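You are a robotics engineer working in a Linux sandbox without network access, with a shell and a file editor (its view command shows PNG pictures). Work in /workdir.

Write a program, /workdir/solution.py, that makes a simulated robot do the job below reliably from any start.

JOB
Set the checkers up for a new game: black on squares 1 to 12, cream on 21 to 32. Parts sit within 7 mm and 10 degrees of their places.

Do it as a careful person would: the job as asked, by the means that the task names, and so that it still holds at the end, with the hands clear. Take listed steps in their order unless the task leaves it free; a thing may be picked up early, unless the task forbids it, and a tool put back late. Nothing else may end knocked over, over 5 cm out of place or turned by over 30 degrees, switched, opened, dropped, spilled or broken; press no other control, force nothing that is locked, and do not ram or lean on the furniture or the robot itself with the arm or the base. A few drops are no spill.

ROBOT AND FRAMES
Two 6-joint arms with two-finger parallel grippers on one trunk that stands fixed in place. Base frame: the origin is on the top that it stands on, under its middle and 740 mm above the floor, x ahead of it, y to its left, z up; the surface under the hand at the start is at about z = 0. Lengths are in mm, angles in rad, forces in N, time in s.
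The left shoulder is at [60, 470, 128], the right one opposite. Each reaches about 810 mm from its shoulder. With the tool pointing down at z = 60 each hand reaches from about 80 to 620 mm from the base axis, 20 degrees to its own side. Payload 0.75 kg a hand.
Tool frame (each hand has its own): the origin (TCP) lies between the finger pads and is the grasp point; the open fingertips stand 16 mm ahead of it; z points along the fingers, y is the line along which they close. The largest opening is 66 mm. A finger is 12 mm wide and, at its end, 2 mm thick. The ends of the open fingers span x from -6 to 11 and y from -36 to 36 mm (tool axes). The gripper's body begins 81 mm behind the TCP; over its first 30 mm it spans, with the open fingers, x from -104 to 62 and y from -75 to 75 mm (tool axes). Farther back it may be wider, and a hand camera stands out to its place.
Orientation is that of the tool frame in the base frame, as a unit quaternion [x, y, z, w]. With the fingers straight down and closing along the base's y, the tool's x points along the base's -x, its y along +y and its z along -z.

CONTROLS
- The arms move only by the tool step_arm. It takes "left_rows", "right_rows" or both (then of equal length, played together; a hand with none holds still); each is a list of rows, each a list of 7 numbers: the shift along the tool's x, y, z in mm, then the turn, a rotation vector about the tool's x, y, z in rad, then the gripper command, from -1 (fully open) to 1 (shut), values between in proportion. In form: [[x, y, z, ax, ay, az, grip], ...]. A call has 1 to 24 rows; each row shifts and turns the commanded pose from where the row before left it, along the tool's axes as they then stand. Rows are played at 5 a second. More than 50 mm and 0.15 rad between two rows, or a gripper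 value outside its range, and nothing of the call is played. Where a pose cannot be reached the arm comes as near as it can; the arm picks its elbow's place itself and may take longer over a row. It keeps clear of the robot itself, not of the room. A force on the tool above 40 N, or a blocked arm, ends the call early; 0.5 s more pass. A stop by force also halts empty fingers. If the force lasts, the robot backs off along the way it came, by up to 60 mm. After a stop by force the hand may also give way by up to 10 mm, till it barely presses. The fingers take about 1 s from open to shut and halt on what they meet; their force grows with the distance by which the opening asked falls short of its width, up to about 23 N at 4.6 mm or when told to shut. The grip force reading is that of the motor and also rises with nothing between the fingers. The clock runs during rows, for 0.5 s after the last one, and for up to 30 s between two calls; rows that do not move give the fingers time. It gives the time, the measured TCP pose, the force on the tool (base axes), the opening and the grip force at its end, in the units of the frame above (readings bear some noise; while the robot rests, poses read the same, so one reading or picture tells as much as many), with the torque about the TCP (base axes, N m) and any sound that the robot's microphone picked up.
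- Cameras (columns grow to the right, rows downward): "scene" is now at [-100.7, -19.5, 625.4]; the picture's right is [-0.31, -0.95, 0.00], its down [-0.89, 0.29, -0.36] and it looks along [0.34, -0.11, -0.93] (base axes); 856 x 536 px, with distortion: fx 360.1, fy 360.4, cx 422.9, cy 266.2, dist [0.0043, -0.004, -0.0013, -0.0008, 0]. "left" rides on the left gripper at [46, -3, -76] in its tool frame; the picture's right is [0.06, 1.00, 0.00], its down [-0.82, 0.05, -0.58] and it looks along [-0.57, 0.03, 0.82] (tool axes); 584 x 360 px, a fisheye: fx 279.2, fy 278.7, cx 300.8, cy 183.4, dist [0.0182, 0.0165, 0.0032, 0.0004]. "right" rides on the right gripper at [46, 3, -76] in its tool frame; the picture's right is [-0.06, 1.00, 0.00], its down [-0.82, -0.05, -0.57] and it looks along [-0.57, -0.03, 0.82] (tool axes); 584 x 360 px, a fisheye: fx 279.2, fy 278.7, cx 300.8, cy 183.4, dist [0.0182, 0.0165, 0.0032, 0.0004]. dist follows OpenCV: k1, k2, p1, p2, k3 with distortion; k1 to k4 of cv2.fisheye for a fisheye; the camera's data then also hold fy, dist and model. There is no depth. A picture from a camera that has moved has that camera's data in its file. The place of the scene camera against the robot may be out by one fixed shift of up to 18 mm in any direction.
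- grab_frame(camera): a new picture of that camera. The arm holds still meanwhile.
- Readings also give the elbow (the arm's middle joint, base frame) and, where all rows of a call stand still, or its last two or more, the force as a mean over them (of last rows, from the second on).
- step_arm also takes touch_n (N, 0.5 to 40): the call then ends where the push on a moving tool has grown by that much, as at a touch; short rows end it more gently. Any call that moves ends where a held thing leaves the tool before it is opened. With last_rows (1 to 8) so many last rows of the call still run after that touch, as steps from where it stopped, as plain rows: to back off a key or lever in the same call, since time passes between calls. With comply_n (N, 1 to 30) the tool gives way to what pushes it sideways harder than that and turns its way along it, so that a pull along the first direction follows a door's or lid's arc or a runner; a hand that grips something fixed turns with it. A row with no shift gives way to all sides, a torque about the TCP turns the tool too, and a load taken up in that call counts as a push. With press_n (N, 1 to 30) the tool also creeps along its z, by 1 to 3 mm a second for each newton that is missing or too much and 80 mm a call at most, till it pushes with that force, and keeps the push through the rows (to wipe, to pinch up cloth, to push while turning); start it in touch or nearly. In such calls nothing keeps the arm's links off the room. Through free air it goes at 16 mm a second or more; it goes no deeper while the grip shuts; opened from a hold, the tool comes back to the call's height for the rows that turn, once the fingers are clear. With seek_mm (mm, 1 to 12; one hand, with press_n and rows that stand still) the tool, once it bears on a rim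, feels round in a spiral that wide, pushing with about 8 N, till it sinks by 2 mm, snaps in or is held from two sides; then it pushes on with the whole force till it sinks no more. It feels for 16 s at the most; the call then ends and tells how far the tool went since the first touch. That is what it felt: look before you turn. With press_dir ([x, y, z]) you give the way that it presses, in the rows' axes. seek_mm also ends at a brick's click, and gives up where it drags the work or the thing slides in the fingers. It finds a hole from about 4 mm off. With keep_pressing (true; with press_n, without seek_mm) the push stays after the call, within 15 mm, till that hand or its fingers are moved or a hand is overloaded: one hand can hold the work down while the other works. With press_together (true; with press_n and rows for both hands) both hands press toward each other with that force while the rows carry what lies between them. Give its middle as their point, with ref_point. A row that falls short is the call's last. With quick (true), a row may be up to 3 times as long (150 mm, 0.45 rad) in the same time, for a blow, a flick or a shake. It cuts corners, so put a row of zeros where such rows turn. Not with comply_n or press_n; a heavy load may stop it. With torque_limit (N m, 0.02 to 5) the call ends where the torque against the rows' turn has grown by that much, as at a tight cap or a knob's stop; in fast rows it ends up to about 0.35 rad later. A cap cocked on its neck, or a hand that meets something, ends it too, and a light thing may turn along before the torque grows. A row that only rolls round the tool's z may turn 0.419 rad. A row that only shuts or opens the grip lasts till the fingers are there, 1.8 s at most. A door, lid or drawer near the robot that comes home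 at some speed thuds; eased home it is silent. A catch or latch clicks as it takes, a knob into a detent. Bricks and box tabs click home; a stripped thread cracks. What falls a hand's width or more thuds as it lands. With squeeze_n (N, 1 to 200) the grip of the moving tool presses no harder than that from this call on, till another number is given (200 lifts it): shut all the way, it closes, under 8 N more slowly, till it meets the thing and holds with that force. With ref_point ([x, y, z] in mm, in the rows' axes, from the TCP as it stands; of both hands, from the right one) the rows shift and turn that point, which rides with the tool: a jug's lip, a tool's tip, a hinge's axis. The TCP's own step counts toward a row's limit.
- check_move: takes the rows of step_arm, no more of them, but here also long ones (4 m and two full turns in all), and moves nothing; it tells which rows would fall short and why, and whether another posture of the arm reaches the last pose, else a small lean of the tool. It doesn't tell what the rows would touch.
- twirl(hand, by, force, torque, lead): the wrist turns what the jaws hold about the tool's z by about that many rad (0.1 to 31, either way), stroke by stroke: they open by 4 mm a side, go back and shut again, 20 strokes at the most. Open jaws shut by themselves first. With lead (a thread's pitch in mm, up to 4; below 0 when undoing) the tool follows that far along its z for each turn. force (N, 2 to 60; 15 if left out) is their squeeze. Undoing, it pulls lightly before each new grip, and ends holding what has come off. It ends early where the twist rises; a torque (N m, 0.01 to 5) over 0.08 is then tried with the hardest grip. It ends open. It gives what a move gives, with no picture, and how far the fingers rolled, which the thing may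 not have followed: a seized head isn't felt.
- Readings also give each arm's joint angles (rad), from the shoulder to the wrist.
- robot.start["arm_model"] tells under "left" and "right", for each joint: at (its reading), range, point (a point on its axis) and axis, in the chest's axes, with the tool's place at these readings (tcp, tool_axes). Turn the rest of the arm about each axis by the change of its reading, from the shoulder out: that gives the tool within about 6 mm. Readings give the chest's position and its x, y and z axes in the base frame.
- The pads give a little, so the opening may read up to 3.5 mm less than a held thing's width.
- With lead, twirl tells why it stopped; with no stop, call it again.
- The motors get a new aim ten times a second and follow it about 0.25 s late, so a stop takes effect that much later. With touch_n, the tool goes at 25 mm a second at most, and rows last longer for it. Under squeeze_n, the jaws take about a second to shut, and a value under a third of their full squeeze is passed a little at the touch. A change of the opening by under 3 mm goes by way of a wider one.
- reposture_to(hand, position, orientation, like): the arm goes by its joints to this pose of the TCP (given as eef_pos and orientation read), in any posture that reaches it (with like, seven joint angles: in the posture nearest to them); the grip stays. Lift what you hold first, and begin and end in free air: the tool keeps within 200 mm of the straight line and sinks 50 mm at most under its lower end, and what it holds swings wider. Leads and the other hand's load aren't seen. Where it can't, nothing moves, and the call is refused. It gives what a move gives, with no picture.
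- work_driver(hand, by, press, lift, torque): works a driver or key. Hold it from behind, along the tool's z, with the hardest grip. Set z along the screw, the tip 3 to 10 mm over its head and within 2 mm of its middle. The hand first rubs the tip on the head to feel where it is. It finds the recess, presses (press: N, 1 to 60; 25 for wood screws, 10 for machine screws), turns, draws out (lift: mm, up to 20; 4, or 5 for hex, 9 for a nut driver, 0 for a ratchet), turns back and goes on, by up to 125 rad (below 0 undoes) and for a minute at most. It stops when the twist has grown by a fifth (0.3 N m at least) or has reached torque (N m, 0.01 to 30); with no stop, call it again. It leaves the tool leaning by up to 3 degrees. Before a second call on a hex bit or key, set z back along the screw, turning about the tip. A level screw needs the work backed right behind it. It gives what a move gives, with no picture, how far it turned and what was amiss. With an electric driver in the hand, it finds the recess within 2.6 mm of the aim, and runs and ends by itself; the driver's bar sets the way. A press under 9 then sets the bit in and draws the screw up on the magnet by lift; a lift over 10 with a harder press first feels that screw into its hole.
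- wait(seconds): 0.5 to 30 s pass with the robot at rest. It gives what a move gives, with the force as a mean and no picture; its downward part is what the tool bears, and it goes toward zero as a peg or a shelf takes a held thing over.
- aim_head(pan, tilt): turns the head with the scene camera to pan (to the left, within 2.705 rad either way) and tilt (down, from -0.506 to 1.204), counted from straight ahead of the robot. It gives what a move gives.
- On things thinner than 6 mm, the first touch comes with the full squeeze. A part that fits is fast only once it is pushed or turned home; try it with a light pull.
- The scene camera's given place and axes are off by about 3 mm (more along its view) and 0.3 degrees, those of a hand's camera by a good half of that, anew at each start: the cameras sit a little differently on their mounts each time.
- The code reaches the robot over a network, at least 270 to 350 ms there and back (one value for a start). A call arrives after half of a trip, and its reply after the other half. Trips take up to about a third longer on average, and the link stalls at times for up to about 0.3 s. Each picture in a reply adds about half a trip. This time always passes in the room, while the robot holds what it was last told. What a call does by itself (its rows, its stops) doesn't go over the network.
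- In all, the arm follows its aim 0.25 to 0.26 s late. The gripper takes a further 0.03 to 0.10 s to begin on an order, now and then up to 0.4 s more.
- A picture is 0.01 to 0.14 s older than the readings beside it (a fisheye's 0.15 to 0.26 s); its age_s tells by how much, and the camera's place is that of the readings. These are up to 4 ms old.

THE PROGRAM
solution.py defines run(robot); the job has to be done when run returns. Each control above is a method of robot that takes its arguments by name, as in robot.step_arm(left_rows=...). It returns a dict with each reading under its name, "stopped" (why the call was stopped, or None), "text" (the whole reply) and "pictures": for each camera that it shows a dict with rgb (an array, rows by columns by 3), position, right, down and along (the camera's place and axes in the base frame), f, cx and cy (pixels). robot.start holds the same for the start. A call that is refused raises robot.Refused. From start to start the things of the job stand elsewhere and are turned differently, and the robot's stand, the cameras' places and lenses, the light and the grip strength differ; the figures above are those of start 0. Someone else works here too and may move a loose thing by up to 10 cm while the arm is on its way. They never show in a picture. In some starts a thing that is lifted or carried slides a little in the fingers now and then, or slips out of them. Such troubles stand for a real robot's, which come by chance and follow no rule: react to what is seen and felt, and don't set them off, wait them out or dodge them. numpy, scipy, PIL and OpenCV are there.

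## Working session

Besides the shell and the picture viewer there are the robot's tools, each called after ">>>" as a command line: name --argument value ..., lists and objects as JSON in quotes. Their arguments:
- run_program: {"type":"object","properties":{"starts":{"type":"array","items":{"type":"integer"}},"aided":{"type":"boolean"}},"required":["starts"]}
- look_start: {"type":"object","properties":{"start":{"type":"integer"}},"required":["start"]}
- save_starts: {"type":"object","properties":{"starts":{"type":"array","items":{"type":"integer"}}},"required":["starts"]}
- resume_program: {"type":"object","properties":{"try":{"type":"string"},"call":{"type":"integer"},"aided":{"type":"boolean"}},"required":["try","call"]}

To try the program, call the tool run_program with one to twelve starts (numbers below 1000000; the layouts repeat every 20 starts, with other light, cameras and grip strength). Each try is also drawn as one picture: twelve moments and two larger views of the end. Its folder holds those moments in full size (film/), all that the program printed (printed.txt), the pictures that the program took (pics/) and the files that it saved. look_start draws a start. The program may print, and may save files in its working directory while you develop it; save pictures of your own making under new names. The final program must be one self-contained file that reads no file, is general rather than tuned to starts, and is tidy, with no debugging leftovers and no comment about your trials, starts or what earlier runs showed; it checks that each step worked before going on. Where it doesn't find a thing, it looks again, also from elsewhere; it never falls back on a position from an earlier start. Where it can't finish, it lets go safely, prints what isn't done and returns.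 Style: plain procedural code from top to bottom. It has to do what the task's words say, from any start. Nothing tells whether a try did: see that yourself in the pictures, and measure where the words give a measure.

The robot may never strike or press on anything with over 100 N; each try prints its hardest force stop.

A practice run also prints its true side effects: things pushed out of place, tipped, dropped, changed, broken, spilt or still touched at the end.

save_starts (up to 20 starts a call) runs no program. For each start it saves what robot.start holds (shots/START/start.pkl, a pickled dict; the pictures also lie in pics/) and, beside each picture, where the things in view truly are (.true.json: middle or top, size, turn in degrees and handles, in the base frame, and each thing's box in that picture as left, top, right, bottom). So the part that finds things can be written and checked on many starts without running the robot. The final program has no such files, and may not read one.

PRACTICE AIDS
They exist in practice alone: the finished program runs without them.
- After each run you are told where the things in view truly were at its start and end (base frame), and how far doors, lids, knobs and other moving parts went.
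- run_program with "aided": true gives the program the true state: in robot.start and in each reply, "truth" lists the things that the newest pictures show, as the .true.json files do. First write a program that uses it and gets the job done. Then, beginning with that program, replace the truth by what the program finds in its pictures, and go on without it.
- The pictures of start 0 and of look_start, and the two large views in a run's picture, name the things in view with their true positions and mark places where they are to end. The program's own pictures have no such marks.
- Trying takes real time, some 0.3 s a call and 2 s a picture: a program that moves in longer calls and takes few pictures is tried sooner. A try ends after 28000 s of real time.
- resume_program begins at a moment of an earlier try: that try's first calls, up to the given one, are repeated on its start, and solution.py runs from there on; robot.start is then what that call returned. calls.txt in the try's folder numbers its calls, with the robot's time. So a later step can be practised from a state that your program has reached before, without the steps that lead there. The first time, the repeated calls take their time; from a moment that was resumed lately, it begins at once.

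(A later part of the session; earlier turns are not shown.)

View /tmp/g0.png

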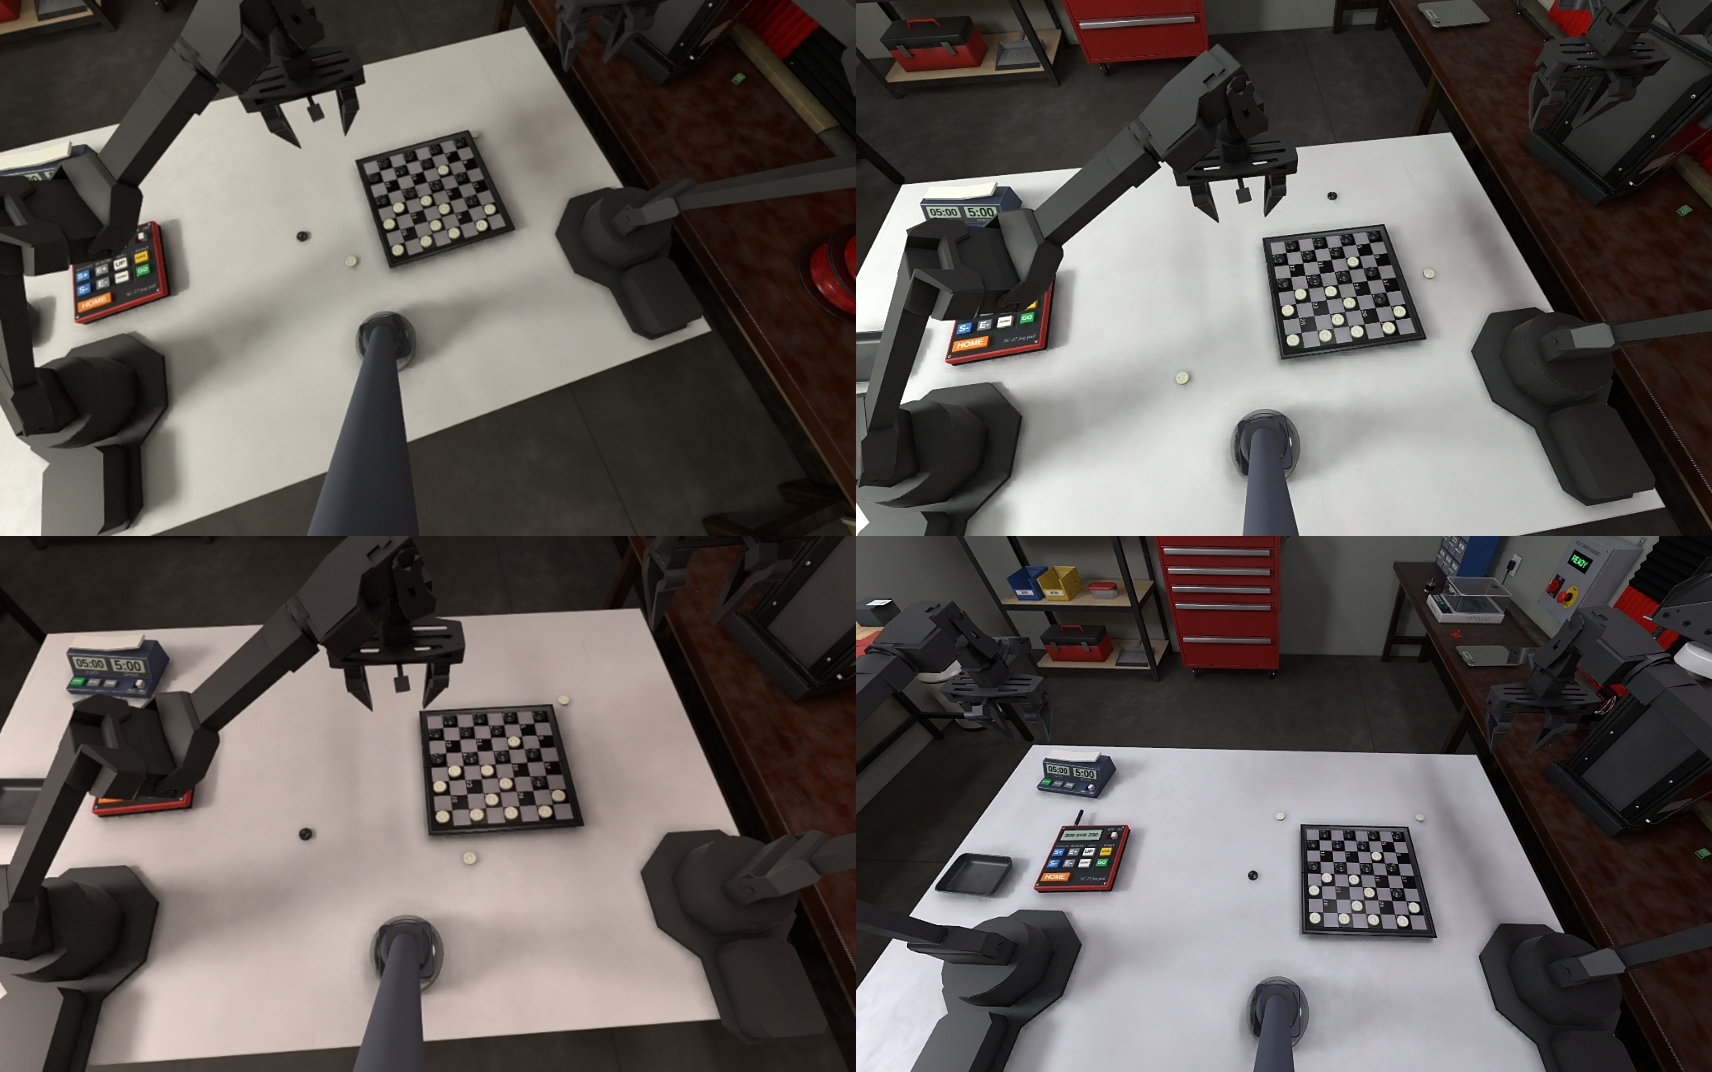

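View /tmp/g1.png

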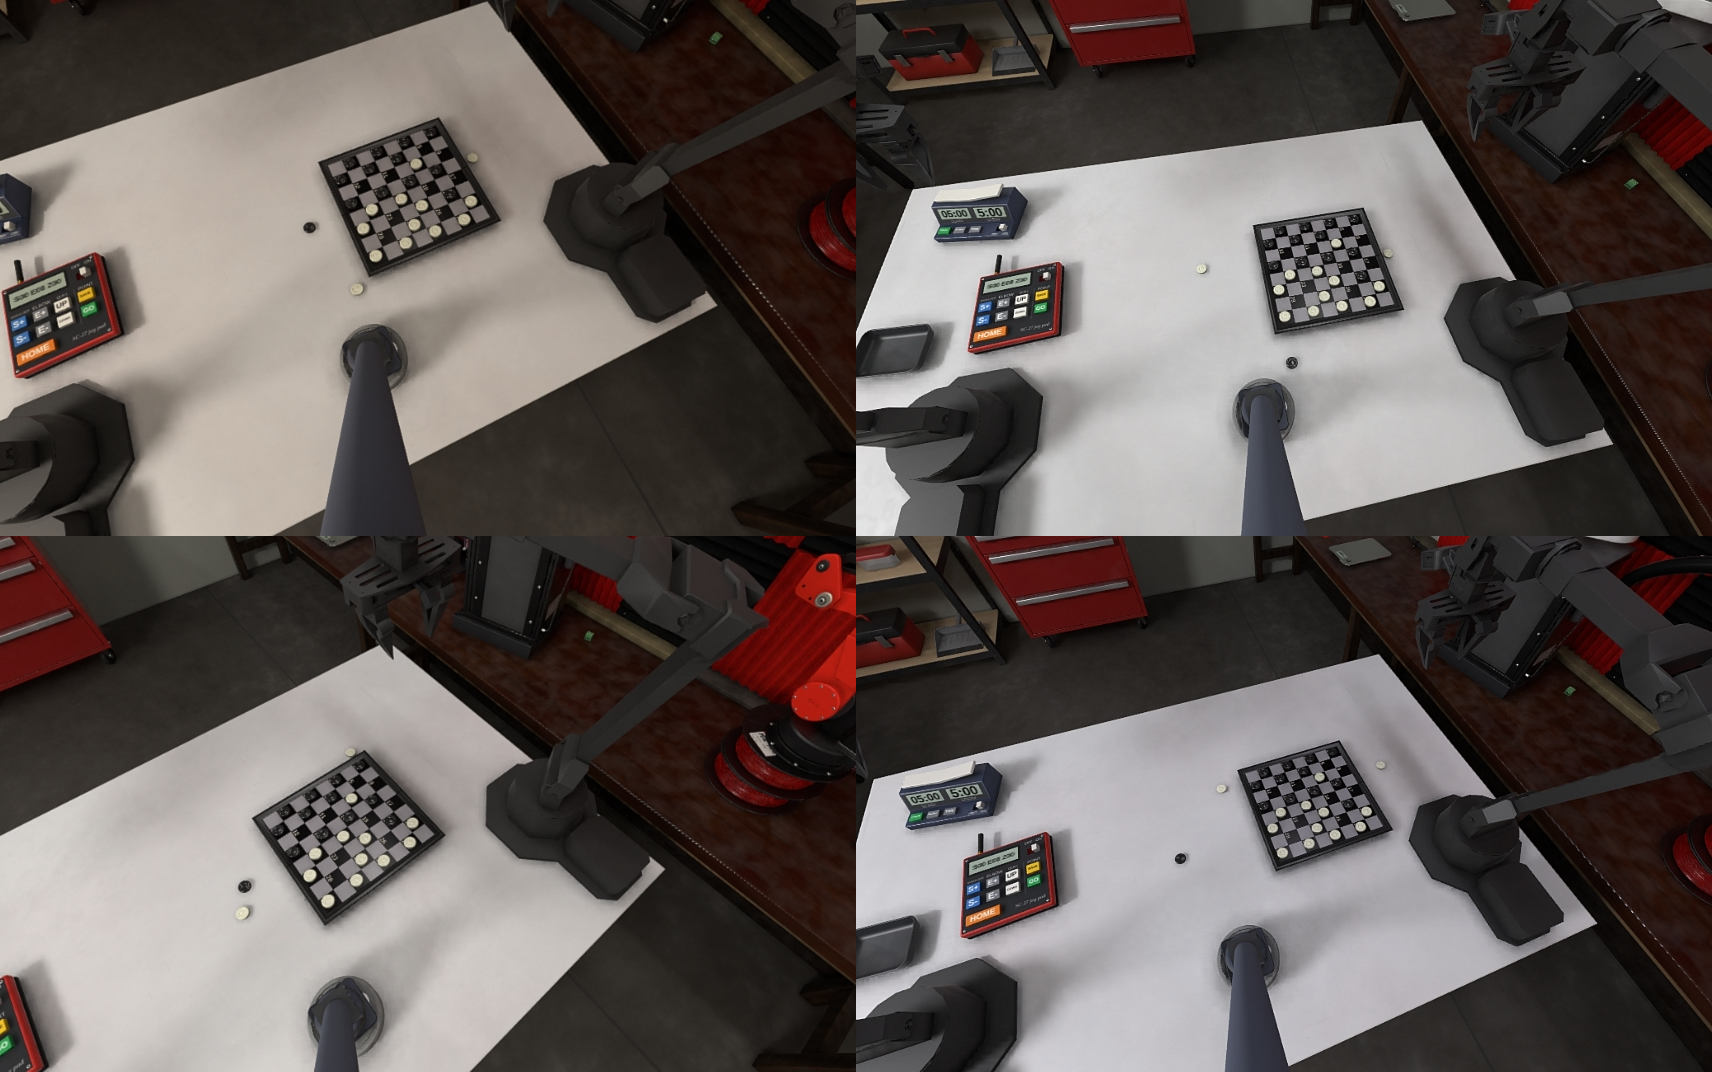

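View /tmp/g2.png

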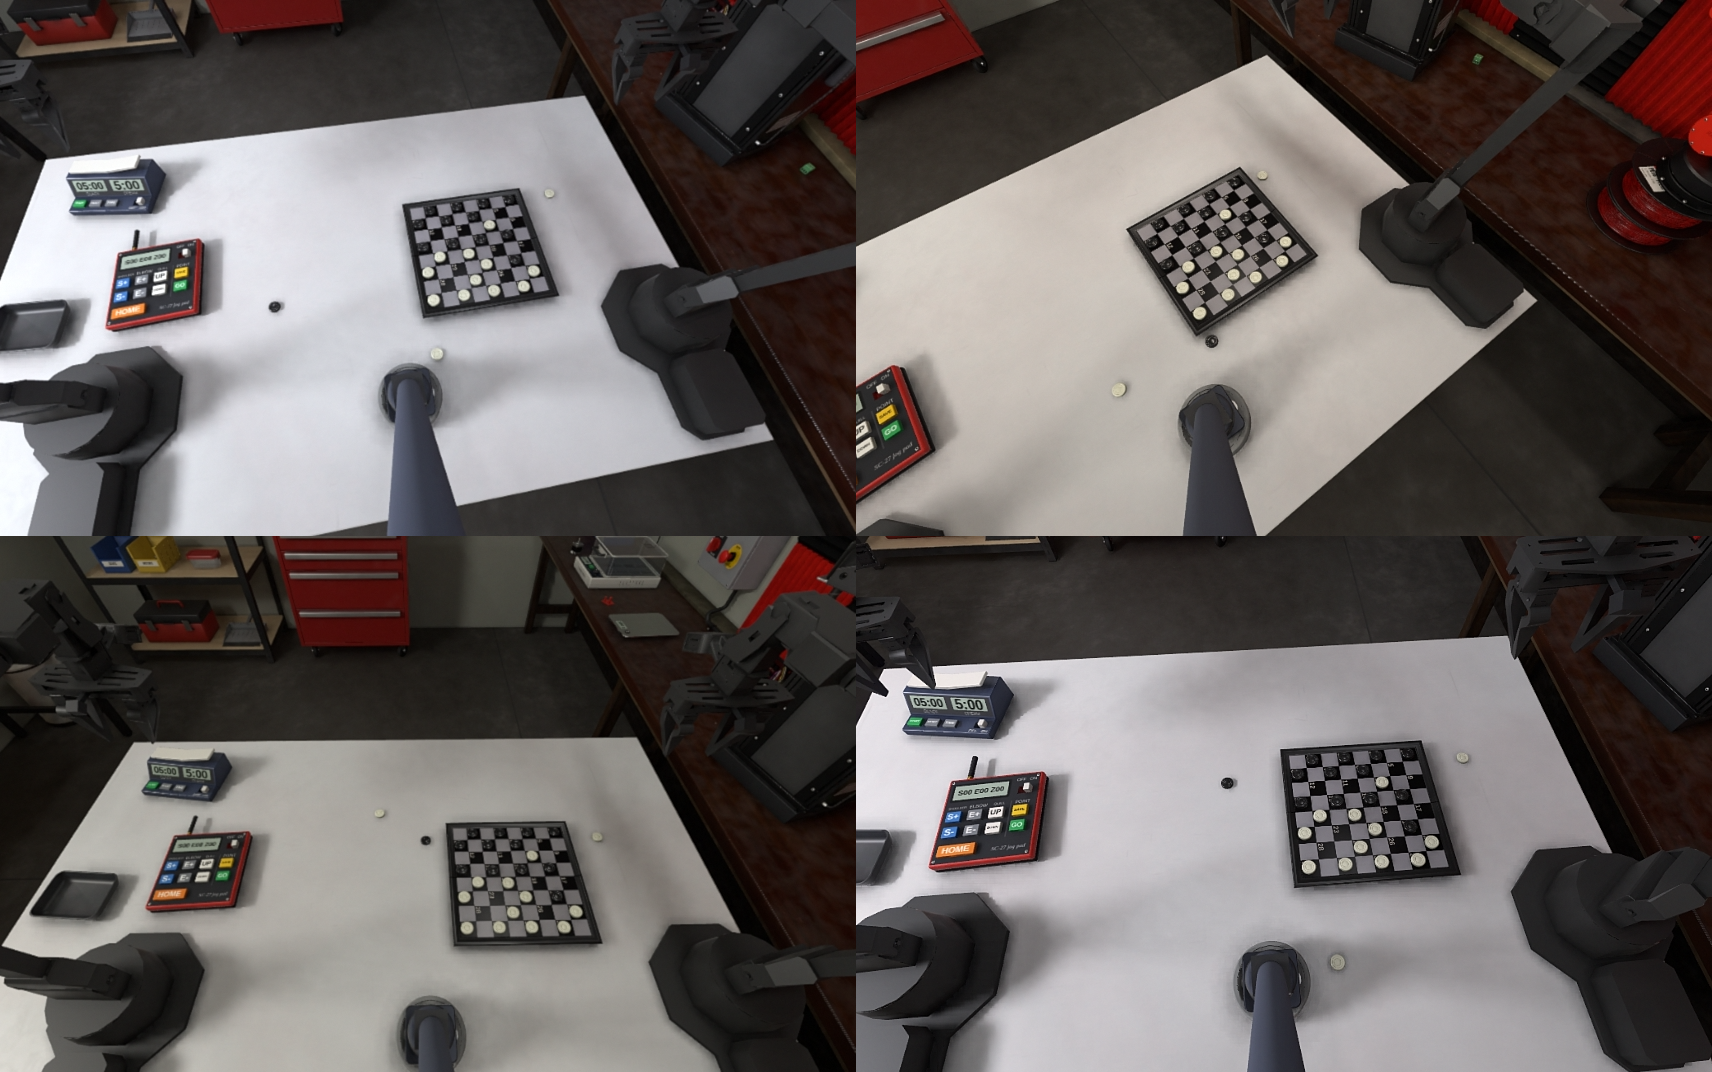

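View /tmp/g3.png

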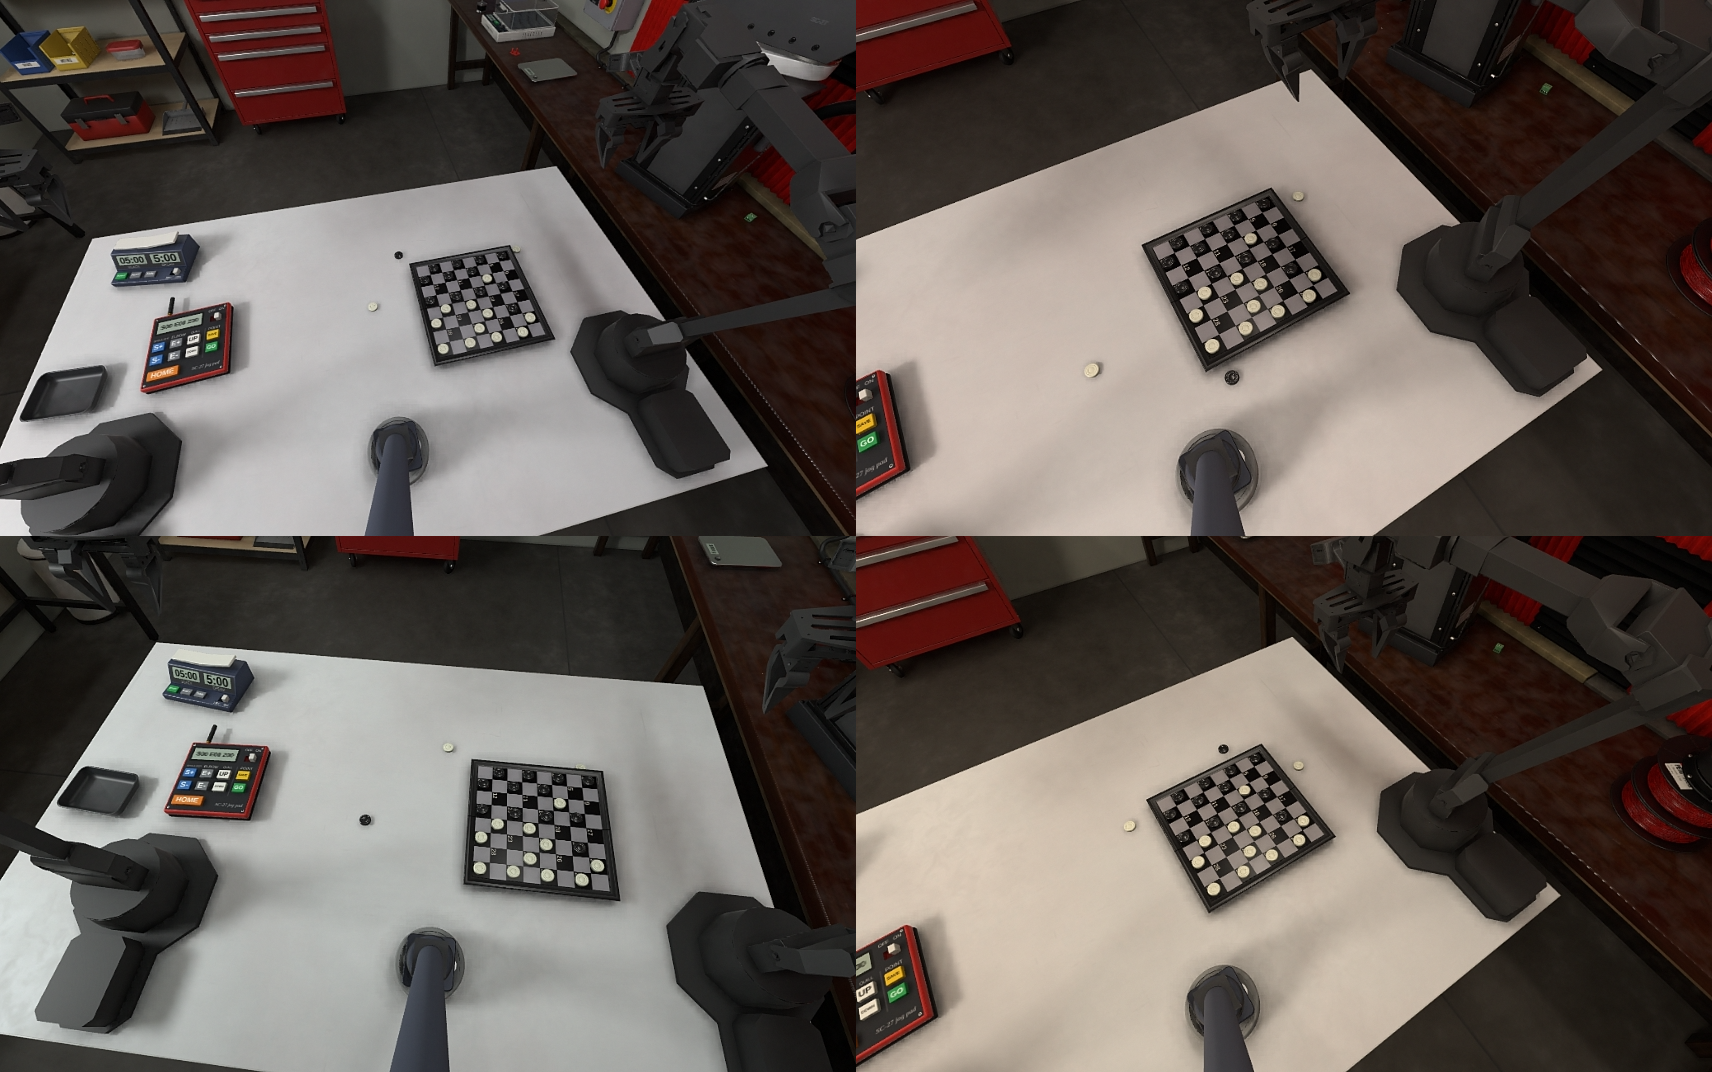

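View /tmp/g4.png

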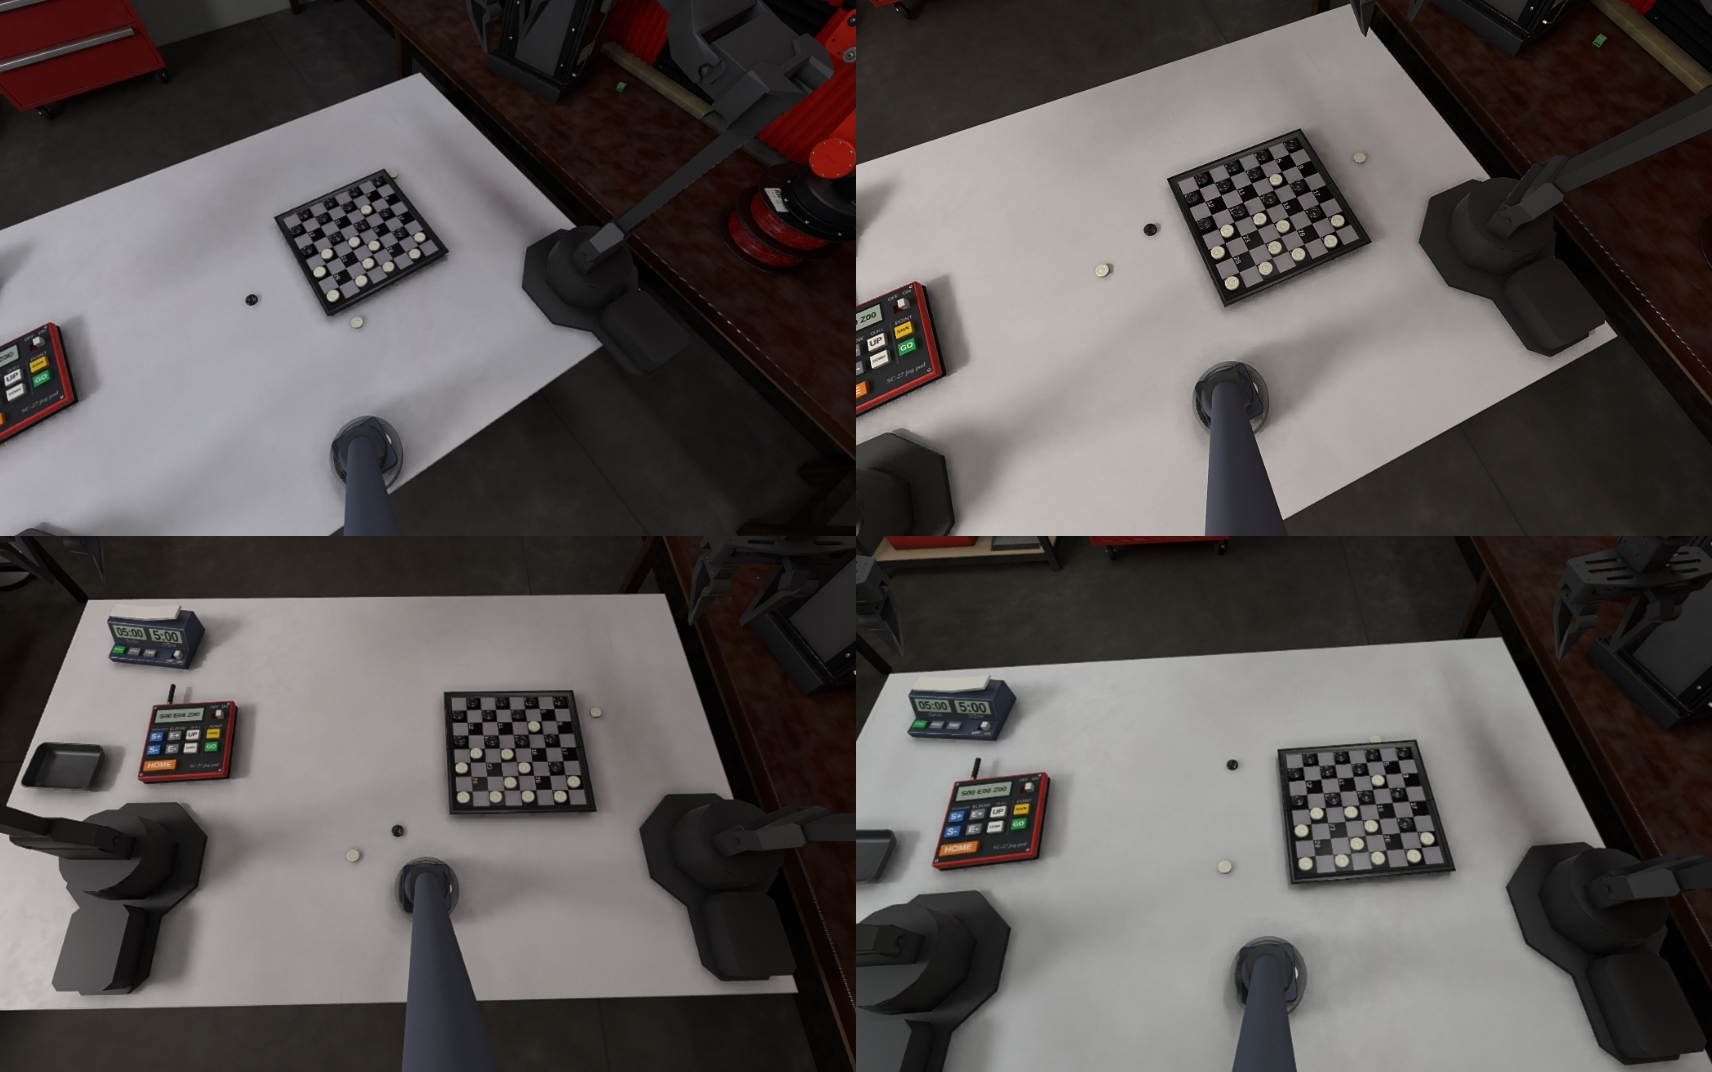

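```bash
cd /workdir; python3 - <<'E'
import cv2, numpy as np, json, pickle
for i in range(20):
    s=pickle.load(open(f'shots/{i}/start.pkl','rb'))
    t=json.load(open(f'shots/{i}/pics/000_scene.true.json'))['things']
    c=np.array([x['centre'] for x in t])
    print(i, c[0], c[3], c[7], c[10], c[15], s['head pan, tilt'], s['pictures']['scene']['position'], s['pictures']['scene']['f'], s['left_eef_pos'], s['right_eef_pos'], s['pictures']['right']['f'],s['pictures']['right']['rgb'].shape)
im=cv2.imread('shots/1/pics/000_scene.png')[180:400,380:600]
a=cv2.resize(im,None,fx=4,fy=4,interpolation=cv2.INTER_CUBIC)
im=cv2.imread('shots/0/pics/000_left.png')[0:220,40:260]
b=cv2.resize(im,None,fx=4,fy=4,interpolation=cv2.INTER_CUBIC)
cv2.imwrite('/tmp/a.png',np.hstack([a,b]))
E
```

```text
0 [ 351. -262.   21.] [351. -95.  21.] [ 156. -234.   21.] [158. -68.  21.] [ 270. -234.   21.] [-0.318, 1.201] [-100.7  -19.5  625.4] 360.1 [288.2, -0.9, 216.6] [275.0, -415.8, 243.1] 279.2 (360, 584, 3)
1 [ 351. -262.   21.] [351. -95.  21.] [ 156. -234.   21.] [158. -68.  21.] [ 270. -234.   21.] [-0.147, 1.002] [-81.7 -11.5 639.4] 390.6 [288.7, -3.3, 217.1] [337.4, -477.8, 282.0] 279.2 (360, 584, 3)
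2 [ 401. -262.   21.] [401. -95.  21.] [ 206. -234.   21.] [208. -68.  21.] [ 320. -234.   21.] [-0.068, 1.084] [-87.5  -4.9 633.3] 429.9 [288.2, -4.9, 217.2] [279.0, -312.0, 334.6] 279.2 (360, 584, 3)
3 [ 351. -262.   21.] [351. -95.  21.] [ 156. -234.   21.] [158. -68.  21.] [ 270. -234.   21.] [0.03, 0.885] [-72.3   2.7 649.3] 337.6 [396.7, 469.3, 260.0] [384.5, -402.7, 265.9] 279.2 (360, 584, 3)
4 [ 351. -262.   21.] [351. -95.  21.] [ 156. -234.   21.] [158. -68.  21.] [ 270. -234.   21.] [-0.436, 1.201] [-103.4  -26.3  625.4] 397.3 [396.5, 469.7, 255.3] [300.0, -377.9, 261.7] 279.2 (360, 584, 3)
5 [ 351. -262.   21.] [351. -95.  21.] [ 156. -234.   21.] [158. -68.  21.] [ 270. -234.   21.] [-0.194, 1.051] [-86.  -14.5 635.8] 357.8 [396.3, 469.8, 247.8] [320.3, -447.3, 254.2] 279.2 (360, 584, 3)
6 [ 351. -262.   21.] [351. -95.  21.] [ 156. -234.   21.] [158. -68.  21.] [ 270. -234.   21.] [-0.682, 1.012] [-99.2 -49.4 638.6] 399.6 [395.5, 469.6, 203.2] [285.2, -347.2, 305.8] 279.2 (360, 584, 3)
7 [ 351. -312.   21.] [ 351. -145.   21.] [ 156. -284.   21.] [ 158. -118.   21.] [ 270. -284.   21.] [-0.349, 1.021] [-87.  -26.6 638. ] 351.4 [396.3, 469.4, 249.9] [314.5, -475.4, 255.4] 279.2 (360, 584, 3)
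8 [ 351. -262.   21.] [351. -95.  21.] [ 156. -234.   21.] [158. -68.  21.] [ 270. -234.   21.] [-0.171, 1.082] [-88.3 -12.5 633.4] 376.1 [396.0, 470.4, 250.4] [349.8, -422.9, 255.9] 279.2 (360, 584, 3)
9 [ 351. -262.   21.] [351. -95.  21.] [ 156. -234.   21.] [158. -68.  21.] [ 270. -234.   21.] [-0.634, 1.094] [-102.3  -42.4  632.5] 397.6 [396.7, 469.7, 282.2] [344.7, -416.3, 287.2] 279.2 (360, 584, 3)
10 [ 351. -262.   21.] [351. -95.  21.] [ 156. -234.   21.] [158. -68.  21.] [ 270. -234.   21.] [-0.016, 0.906] [-73.6  -1.4 647.6] 376.3 [396.4, 469.2, 255.8] [346.9, -404.7, 261.6] 279.2 (360, 584, 3)
11 [ 351. -262.   21.] [351. -95.  21.] [ 156. -234.   21.] [158. -68.  21.] [ 270. -234.   21.] [-0.079, 1.058] [-85.4  -5.9 635.2] 444.1 [395.5, 470.5, 203.4] [272.3, -317.8, 327.0] 279.2 (360, 584, 3)
12 [ 351. -312.   21.] [ 351. -145.   21.] [ 156. -284.   21.] [ 158. -118.   21.] [ 270. -284.   21.] [-0.22, 0.949] [-78.8 -18.1 643.8] 339.1 [396.7, 469.6, 282.9] [326.7, -473.7, 288.9] 279.2 (360, 584, 3)
13 [ 351. -262.   21.] [351. -95.  21.] [ 156. -234.   21.] [158. -68.  21.] [ 270. -234.   21.] [-0.524, 1.028] [-93.2 -38.7 637.4] 449.4 [395.1, 470.4, 203.3] [284.7, -306.2, 302.0] 279.2 (360, 584, 3)
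14 [ 351. -262.   21.] [351. -95.  21.] [ 156. -234.   21.] [158. -68.  21.] [ 270. -234.   21.] [0.112, 1.058] [-85.6   8.3 635.3] 393.2 [397.1, 469.3, 294.1] [294.8, -401.4, 299.8] 279.2 (360, 584, 3)
15 [ 351. -262.   21.] [351. -95.  21.] [ 156. -234.   21.] [158. -68.  21.] [ 270. -234.   21.] [-0.571, 1.019] [-94.4 -42.1 638.1] 402.0 [395.5, 469.5, 235.0] [286.2, -418.3, 241.0] 279.2 (360, 584, 3)
16 [ 451. -262.   21.] [451. -96.  21.] [ 256. -234.   21.] [258. -68.  21.] [ 370. -234.   21.] [-0.559, 1.026] [-94.4 -40.9 637.7] 401.3 [395.4, 469.2, 202.9] [343.2, -446.5, 323.6] 279.2 (360, 584, 3)
17 [ 351. -262.   21.] [351. -95.  21.] [ 156. -234.   21.] [158. -68.  21.] [ 270. -234.   21.] [-0.445, 1.148] [-99.4 -28.9 628.8] 441.8 [396.9, 469.3, 268.0] [296.3, -357.9, 274.3] 279.2 (360, 584, 3)
18 [ 351. -262.   21.] [351. -95.  21.] [ 156. -234.   21.] [158. -68.  21.] [ 270. -234.   21.] [-0.019, 1.199] [-97.6  -1.2 625.5] 387.6 [396.5, 469.3, 261.8] [306.9, -383.3, 267.0] 279.2 (360, 584, 3)
19 [ 351. -262.   21.] [351. -95.  21.] [ 156. -234.   21.] [158. -68.  21.] [ 270. -234.   21.] [-0.082, 1.045] [-84.5  -6.1 636.1] 440.5 [396.4, 469.5, 268.2] [314.0, -424.7, 274.2] 279.2 (360, 584, 3)
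```

View /tmp/a.png

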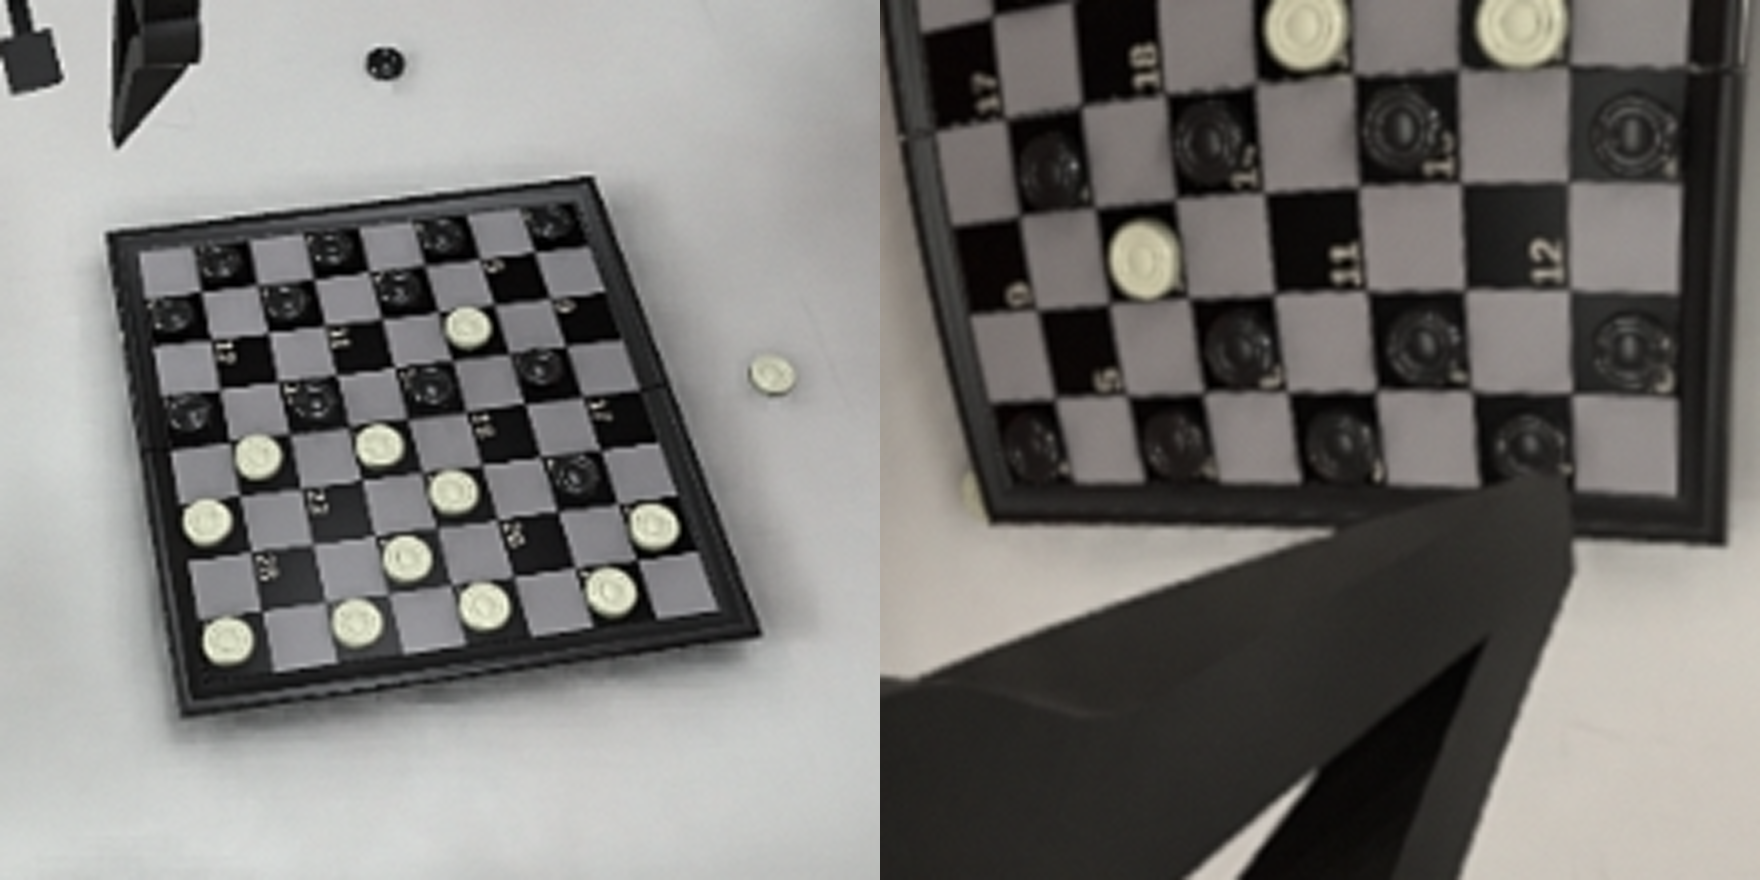

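>>> look_start --start 11

```text
time: 0.0
left_eef_pos: [395.5, 470.5, 203.4]
left_orientation: [0.001, 1.0, 0.0, -0.007]
left_contact_force: [-0.1, -0.5, 0.0]
left_moment: [-0.05, -0.03, -0.02]
left_finger_gap: 66.2
left_finger_force: 0.0
left_joint angles: [-0.002, -0.066, 0.0, 1.731, 0.0, 1.492, -0.003]
left_elbow: [99.4, 471.0, 433.4]
right_eef_pos: [272.3, -317.8, 327.0]
right_orientation: [-0.001, 1.0, -0.004, -0.005]
right_contact_force: [0.6, -0.2, 0.5]
right_moment: [-0.01, 0.03, 0.01]
right_finger_gap: 66.0
right_finger_force: 0.1
right_joint angles: [0.623, -0.265, 0.0, 1.518, 0.0, 1.901, 0.62]
right_elbow: [42.6, -481.8, 431.1]
chest position: [0.1, 0.0, 128.0]
chest axes: [[1.0, 0.0, 0.0], [0.0, 1.0, 0.0], [0.0, 0.0, 1.0]]
head pan, tilt: [-0.079, 1.058]
pictures: runs/002_start11/pics/000_scene.png, runs/002_start11/pics/000_right.png, runs/002_start11/pics/000_left.png
```

```bash
cd /workdir; cat > solution.py <<'E'
import numpy as np, pickle, time
from scipy.spatial.transform import Rotation as Rot
def run(robot):
    print([k for k in dir(robot) if not k.startswith('_')])
    print(robot.start.get('truth'))
    r=robot.step_arm(right_rows=[[0,0,0,0,0,0,-1]])
    print(r.keys(), r['pictures'].keys()); print(r['text'])
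    r=robot.grab_frame(camera='right')
    print(r.keys(), r['pictures'].keys()); print(r['text']); print(r.get('truth'))
    r=robot.check_move(right_rows=[[0,300,0,0,0,0,-1]])
    print(r)
    r=robot.wait(seconds=0.5)
    print(r['text'])
E
```

```text
(no output)
```

>>> run_program --starts '[11]' --aided true

```text
start 11: the program ran to its end; ended at 3 s after 4 calls; force stops 0; side effects: none; picture: runs/003_start11/film.png
truly, at the start (base frame, mm): checker middle [351.0, -262.0, 21.0], turned 4.0 degrees; checker middle [351.0, -206.0, 21.0], turned -68.0 degrees; checker middle [352.0, -151.0, 21.0], turned -33.0 degrees; checker middle [351.0, -95.0, 21.0], turned -170.0 degrees; checker middle [323.0, -178.0, 21.0], turned -28.0 degrees; checker middle [323.0, -123.0, 21.0], turned 18.0 degrees; checker middle [324.0, -68.0, 21.0], turned 91.0 degrees; checker middle [156.0, -234.0, 21.0], turned 104.0 degrees; checker middle [157.0, -178.0, 21.0], turned -132.0 degrees; checker middle [158.0, -123.0, 21.0], turned -86.0 degrees; checker middle [158.0, -68.0, 21.0], turned -5.0 degrees; checker middle [184.0, -262.0, 21.0], turned -61.0 degrees; checker middle [184.0, -151.0, 21.0], turned -107.0 degrees; checker middle [212.0, -178.0, 21.0], turned -17.0 degrees; checker middle [214.0, -68.0, 21.0], turned -79.0 degrees; checker middle [270.0, -234.0, 21.0], turned -128.0 degrees
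truly, at the end (base frame, mm): checker middle [351.0, -262.0, 21.0], turned 4.0 degrees; checker middle [351.0, -206.0, 21.0], turned -68.0 degrees; checker middle [352.0, -151.0, 21.0], turned -33.0 degrees; checker middle [351.0, -95.0, 21.0], turned -170.0 degrees; checker middle [323.0, -178.0, 21.0], turned -28.0 degrees; checker middle [323.0, -123.0, 21.0], turned 18.0 degrees; checker middle [324.0, -68.0, 21.0], turned 91.0 degrees; checker middle [156.0, -234.0, 21.0], turned 104.0 degrees; checker middle [157.0, -178.0, 21.0], turned -132.0 degrees; checker middle [158.0, -123.0, 21.0], turned -86.0 degrees; checker middle [158.0, -68.0, 21.0], turned -5.0 degrees; checker middle [184.0, -262.0, 21.0], turned -61.0 degrees; checker middle [184.0, -151.0, 21.0], turned -107.0 degrees; checker middle [212.0, -178.0, 21.0], turned -17.0 degrees; checker middle [214.0, -68.0, 21.0], turned -79.0 degrees; checker middle [270.0, -234.0, 21.0], turned -128.0 degrees
 'yaw': -170.0, 'tilt': 0, 'foot_top_z': [18.0, 23.0]}, {'name': 'checker', 'centre': [323.0, -178.0, 21.0], 'size': [21.0, 21.0, 6.0], 'yaw': -28.0, 'tilt': 0, 'foot_top_z': [18.0, 23.0]}, {'name': 'checker', 'centre': [323.0, -123.0, 21.0], 'size': [21.0, 21.0, 6.0], 'yaw': 18.0, 'tilt': 0, 'foot_top_z': [18.0, 23.0]}, {'name': 'checker', 'centre': [324.0, -68.0, 21.0], 'size': [21.0, 21.0, 6.0], 'yaw': 91.0, 'tilt': 0, 'foot_top_z': [18.0, 23.0]}, {'name': 'checker', 'centre': [156.0, -234.0, 21.0], 'size': [21.0, 21.0, 6.0], 'yaw': 104.0, 'tilt': 0, 'foot_top_z': [18.0, 23.0]}, {'name': 'checker', 'centre': [157.0, -178.0, 21.0], 'size': [21.0, 21.0, 6.0], 'yaw': -132.0, 'tilt': 0, 'foot_top_z': [18.0, 23.0]}, {'name': 'checker', 'centre': [158.0, -123.0, 21.0], 'size': [21.0, 21.0, 6.0], 'yaw':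 -86.0, 'tilt': 0, 'foot_top_z': [18.0, 23.0]}, {'name': 'checker', 'centre': [158.0, -68.0, 21.0], 'size': [21.0, 21.0, 6.0], 'yaw': -5.0, 'tilt': 0, 'foot_top_z': [18.0, 23.0]}, {'name': 'checker', 'centre': [184.0, -262.0, 21.0], 'size': [21.0, 21.0, 6.0], 'yaw': -61.0, 'tilt': 0, 'foot_top_z': [18.0, 23.0]}, {'name': 'checker', 'centre': [184.0, -151.0, 21.0], 'size': [21.0, 21.0, 6.0], 'yaw': -107.0, 'tilt': 0, 'foot_top_z': [18.0, 23.0]}, {'name': 'checker', 'centre': [212.0, -178.0, 21.0], 'size': [21.0, 21.0, 6.0], 'yaw': -17.0, 'tilt': 0, 'foot_top_z': [18.0, 23.0]}, {'name': 'checker', 'centre': [214.0, -68.0, 21.0], 'size': [21.0, 21.0, 6.0], 'yaw': -79.0, 'tilt': 0, 'foot_top_z': [18.0, 23.0]}, {'name': 'checker', 'centre': [270.0, -234.0, 21.0], 'size': [21.0, 21.0, 6.0], 'yaw': -128.0, 'tilt': 0, 'foot_top_z': [18.0, 23.0]}], 'pictures': {}}
time: 3.0
left_eef_pos: [395.4, 470.5, 203.4]
left_orientation: [0.001, 1.0, 0.0, -0.007]
left_contact_force: [0.6, -0.4, -0.2]
left_mean force: [1.13, -0.22, 0.58]
left_moment: [-0.06, 0.09, 0.0]
left_finger_gap: 66.2
left_finger_force: 0.0
left_joint angles: [-0.002, -0.066, 0.0, 1.731, 0.0, 1.492, -0.003]
left_elbow: [99.4, 471.0, 433.4]
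right_eef_pos: [272.4, -317.8, 327.2]
right_orientation: [-0.001, 1.0, -0.004, -0.004]
right_contact_force: [-0.9, -0.4, -2.1]
right_mean force: [-0.92, -0.71, -1.8]
right_moment: [0.02, -0.09, -0.02]
right_finger_gap: 66.0
right_finger_force: 0.1
right_joint angles: [0.623, -0.265, 0.0, 1.518, 0.0, 1.901, 0.62]
right_elbow: [42.6, -481.8, 431.1]
chest position: [0.1, 0.0, 128.0]
chest axes: [[1.0, 0.0, 0.0], [0.0, 1.0, 0.0], [0.0, 0.0, 1.0]]
head pan, tilt: [-0.079, 1.058]
```

```bash
cd /workdir; ls -R runs | head -60; cut -c1-600 runs/003_start11/printed.txt | head -120; cat runs/003_start11/calls.txt
```

```text
runs:
002_start11
003_start11

runs/002_start11:
pics

runs/002_start11/pics:
000_left.json
000_left.png
000_right.json
000_right.png
000_scene.json
000_scene.png

runs/003_start11:
calls.txt
film
film.png
pics
printed.txt
solution.py

runs/003_start11/film:
00_0s.png
01_0s.png
02_0s.png
03_0s.png
04_0s.png
05_0s.png
06_3s.png
07_3s.png
08_3s.png
09_3s.png
10_3s.png
11_3s.png

runs/003_start11/pics:
000_left.json
000_left.png
000_right.json
000_right.png
000_scene.json
000_scene.png
002_right.json
002_right.png
['Refused', 'start']
[{'name': 'checker', 'centre': [351.0, -262.0, 21.0], 'size': [21.0, 21.0, 6.0], 'yaw': 4.0, 'tilt': 0, 'foot_top_z': [18.0, 23.0]}, {'name': 'checker', 'centre': [351.0, -206.0, 21.0], 'size': [21.0, 21.0, 6.0], 'yaw': -68.0, 'tilt': 0, 'foot_top_z': [18.0, 23.0]}, {'name': 'checker', 'centre': [352.0, -151.0, 21.0], 'size': [21.0, 21.0, 6.0], 'yaw': -33.0, 'tilt': 0, 'foot_top_z': [18.0, 23.0]}, {'name': 'checker', 'centre': [351.0, -95.0, 21.0], 'size': [21.0, 21.0, 6.0], 'yaw': -170.0, 'tilt': 0, 'foot_top_z': [18.0, 23.0]}, {'name': 'checker', 'centre': [323.0, -178.0, 21.0], 'size': [21.
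dict_keys(['stopped', 'text', 'time', 'left_eef_pos', 'left_orientation', 'left_contact_force', 'left_mean force', 'left_moment', 'left_finger_gap', 'left_finger_force', 'left_joint angles', 'left_elbow', 'right_eef_pos', 'right_orientation', 'right_contact_force', 'right_mean force', 'right_moment', 'right_finger_gap', 'right_finger_force', 'right_joint angles', 'right_elbow', "right joints allow a turn about the tool's z of", 'chest position', 'chest axes', 'head pan, tilt', 'truth', 'pictures']) dict_keys([])
time: 0.9
left_eef_pos: [395.5, 470.5, 203.4]
left_orientation: [0.001, 1.0, 0.0, -0.007]
left_contact_force: [0.3, -0.3, 0.9]
left_mean force: [1.23, -0.09, 0.87]
left_moment: [-0.02, 0.09, 0.01]
left_finger_gap: 66.2
left_finger_force: 0.1
left_joint angles: [-0.002, -0.066, 0.0, 1.731, 0.0, 1.492, -0.003]
left_elbow: [99.4, 471.0, 433.4]
right_eef_pos: [272.3, -317.8, 327.0]
right_orientation: [-0.001, 1.0, -0.004, -0.005]
right_contact_force: [-1.5, -1.4, -2.3]
right_mean force: [-1.72, -0.85, -1.56]
right_moment: [0.03, -0.08, -0.02]
right_finger_gap: 66.0
right_finger_force: 0.1
right_joint angles: [0.623, -0.265, 0.0, 1.518, 0.0, 1.901, 0.62]
right_elbow: [42.6, -481.8, 431.1]
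right joints allow a turn about the tool's z of: [2.443, -3.665]
chest position: [0.1, 0.0, 128.0]
chest axes: [[1.0, 0.0, 0.0], [0.0, 1.0, 0.0], [0.0, 0.0, 1.0]]
head pan, tilt: [-0.079, 1.058]
dict_keys(['stopped', 'text', 'taken', 'truth', 'pictures']) dict_keys(['right'])
taken
[{'name': 'checker', 'centre': [351.0, -262.0, 21.0], 'size': [21.0, 21.0, 6.0], 'yaw': 4.0, 'tilt': 0, 'foot_top_z': [18.0, 23.0]}, {'name': 'checker', 'centre': [351.0, -206.0, 21.0], 'size': [21.0, 21.0, 6.0], 'yaw': -68.0, 'tilt': 0, 'foot_top_z': [18.0, 23.0]}, {'name': 'checker', 'centre': [352.0, -151.0, 21.0], 'size': [21.0, 21.0, 6.0], 'yaw': -33.0, 'tilt': 0, 'foot_top_z': [18.0, 23.0]}, {'name': 'checker', 'centre': [351.0, -95.0, 21.0], 'size': [21.0, 21.0, 6.0], 'yaw': -170.0, 'tilt': 0, 'foot_top_z': [18.0, 23.0]}, {'name': 'checker', 'centre': [323.0, -178.0, 21.0], 'size': [21.
{'stopped': None, 'text': 'right hand would fall short: row 1 (row 1: joint 5 at its end (1 is at the shoulder); short by 54.0 mm and 0.0 rad; no clear posture reaches the last pose from here; it does with the tool turned by [0.524, 0.0, 0.0] rad about the base axes)', 'right hand would fall short': 'row 1 (row 1: joint 5 at its end (1 is at the shoulder); short by 54.0 mm and 0.0 rad; no clear posture reaches the last pose from here; it does with the tool turned by [0.524, 0.0, 0.0] rad about the base axes)', 'truth': [{'name': 'checker', 'centre': [351.0, -262.0, 21.0], 'size': [21.0, 21.0, 
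time: 3.0
left_eef_pos: [395.4, 470.5, 203.4]
left_orientation: [0.001, 1.0, 0.0, -0.007]
left_contact_force: [0.6, -0.4, -0.2]
left_mean force: [1.13, -0.22, 0.58]
left_moment: [-0.06, 0.09, 0.0]
left_finger_gap: 66.2
left_finger_force: 0.0
left_joint angles: [-0.002, -0.066, 0.0, 1.731, 0.0, 1.492, -0.003]
left_elbow: [99.4, 471.0, 433.4]
right_eef_pos: [272.4, -317.8, 327.2]
right_orientation: [-0.001, 1.0, -0.004, -0.004]
right_contact_force: [-0.9, -0.4, -2.1]
right_mean force: [-0.92, -0.71, -1.8]
right_moment: [0.02, -0.09, -0.02]
right_finger_gap: 66.0
right_finger_force: 0.1
right_joint angles: [0.623, -0.265, 0.0, 1.518, 0.0, 1.901, 0.62]
right_elbow: [42.6, -481.8, 431.1]
chest position: [0.1, 0.0, 128.0]
chest axes: [[1.0, 0.0, 0.0], [0.0, 1.0, 0.0], [0.0, 0.0, 1.0]]
head pan, tilt: [-0.079, 1.058]
1 0.9 s step_arm
2 1.2 s grab_frame
3 1.7 s check_move
4 3.0 s wait
```

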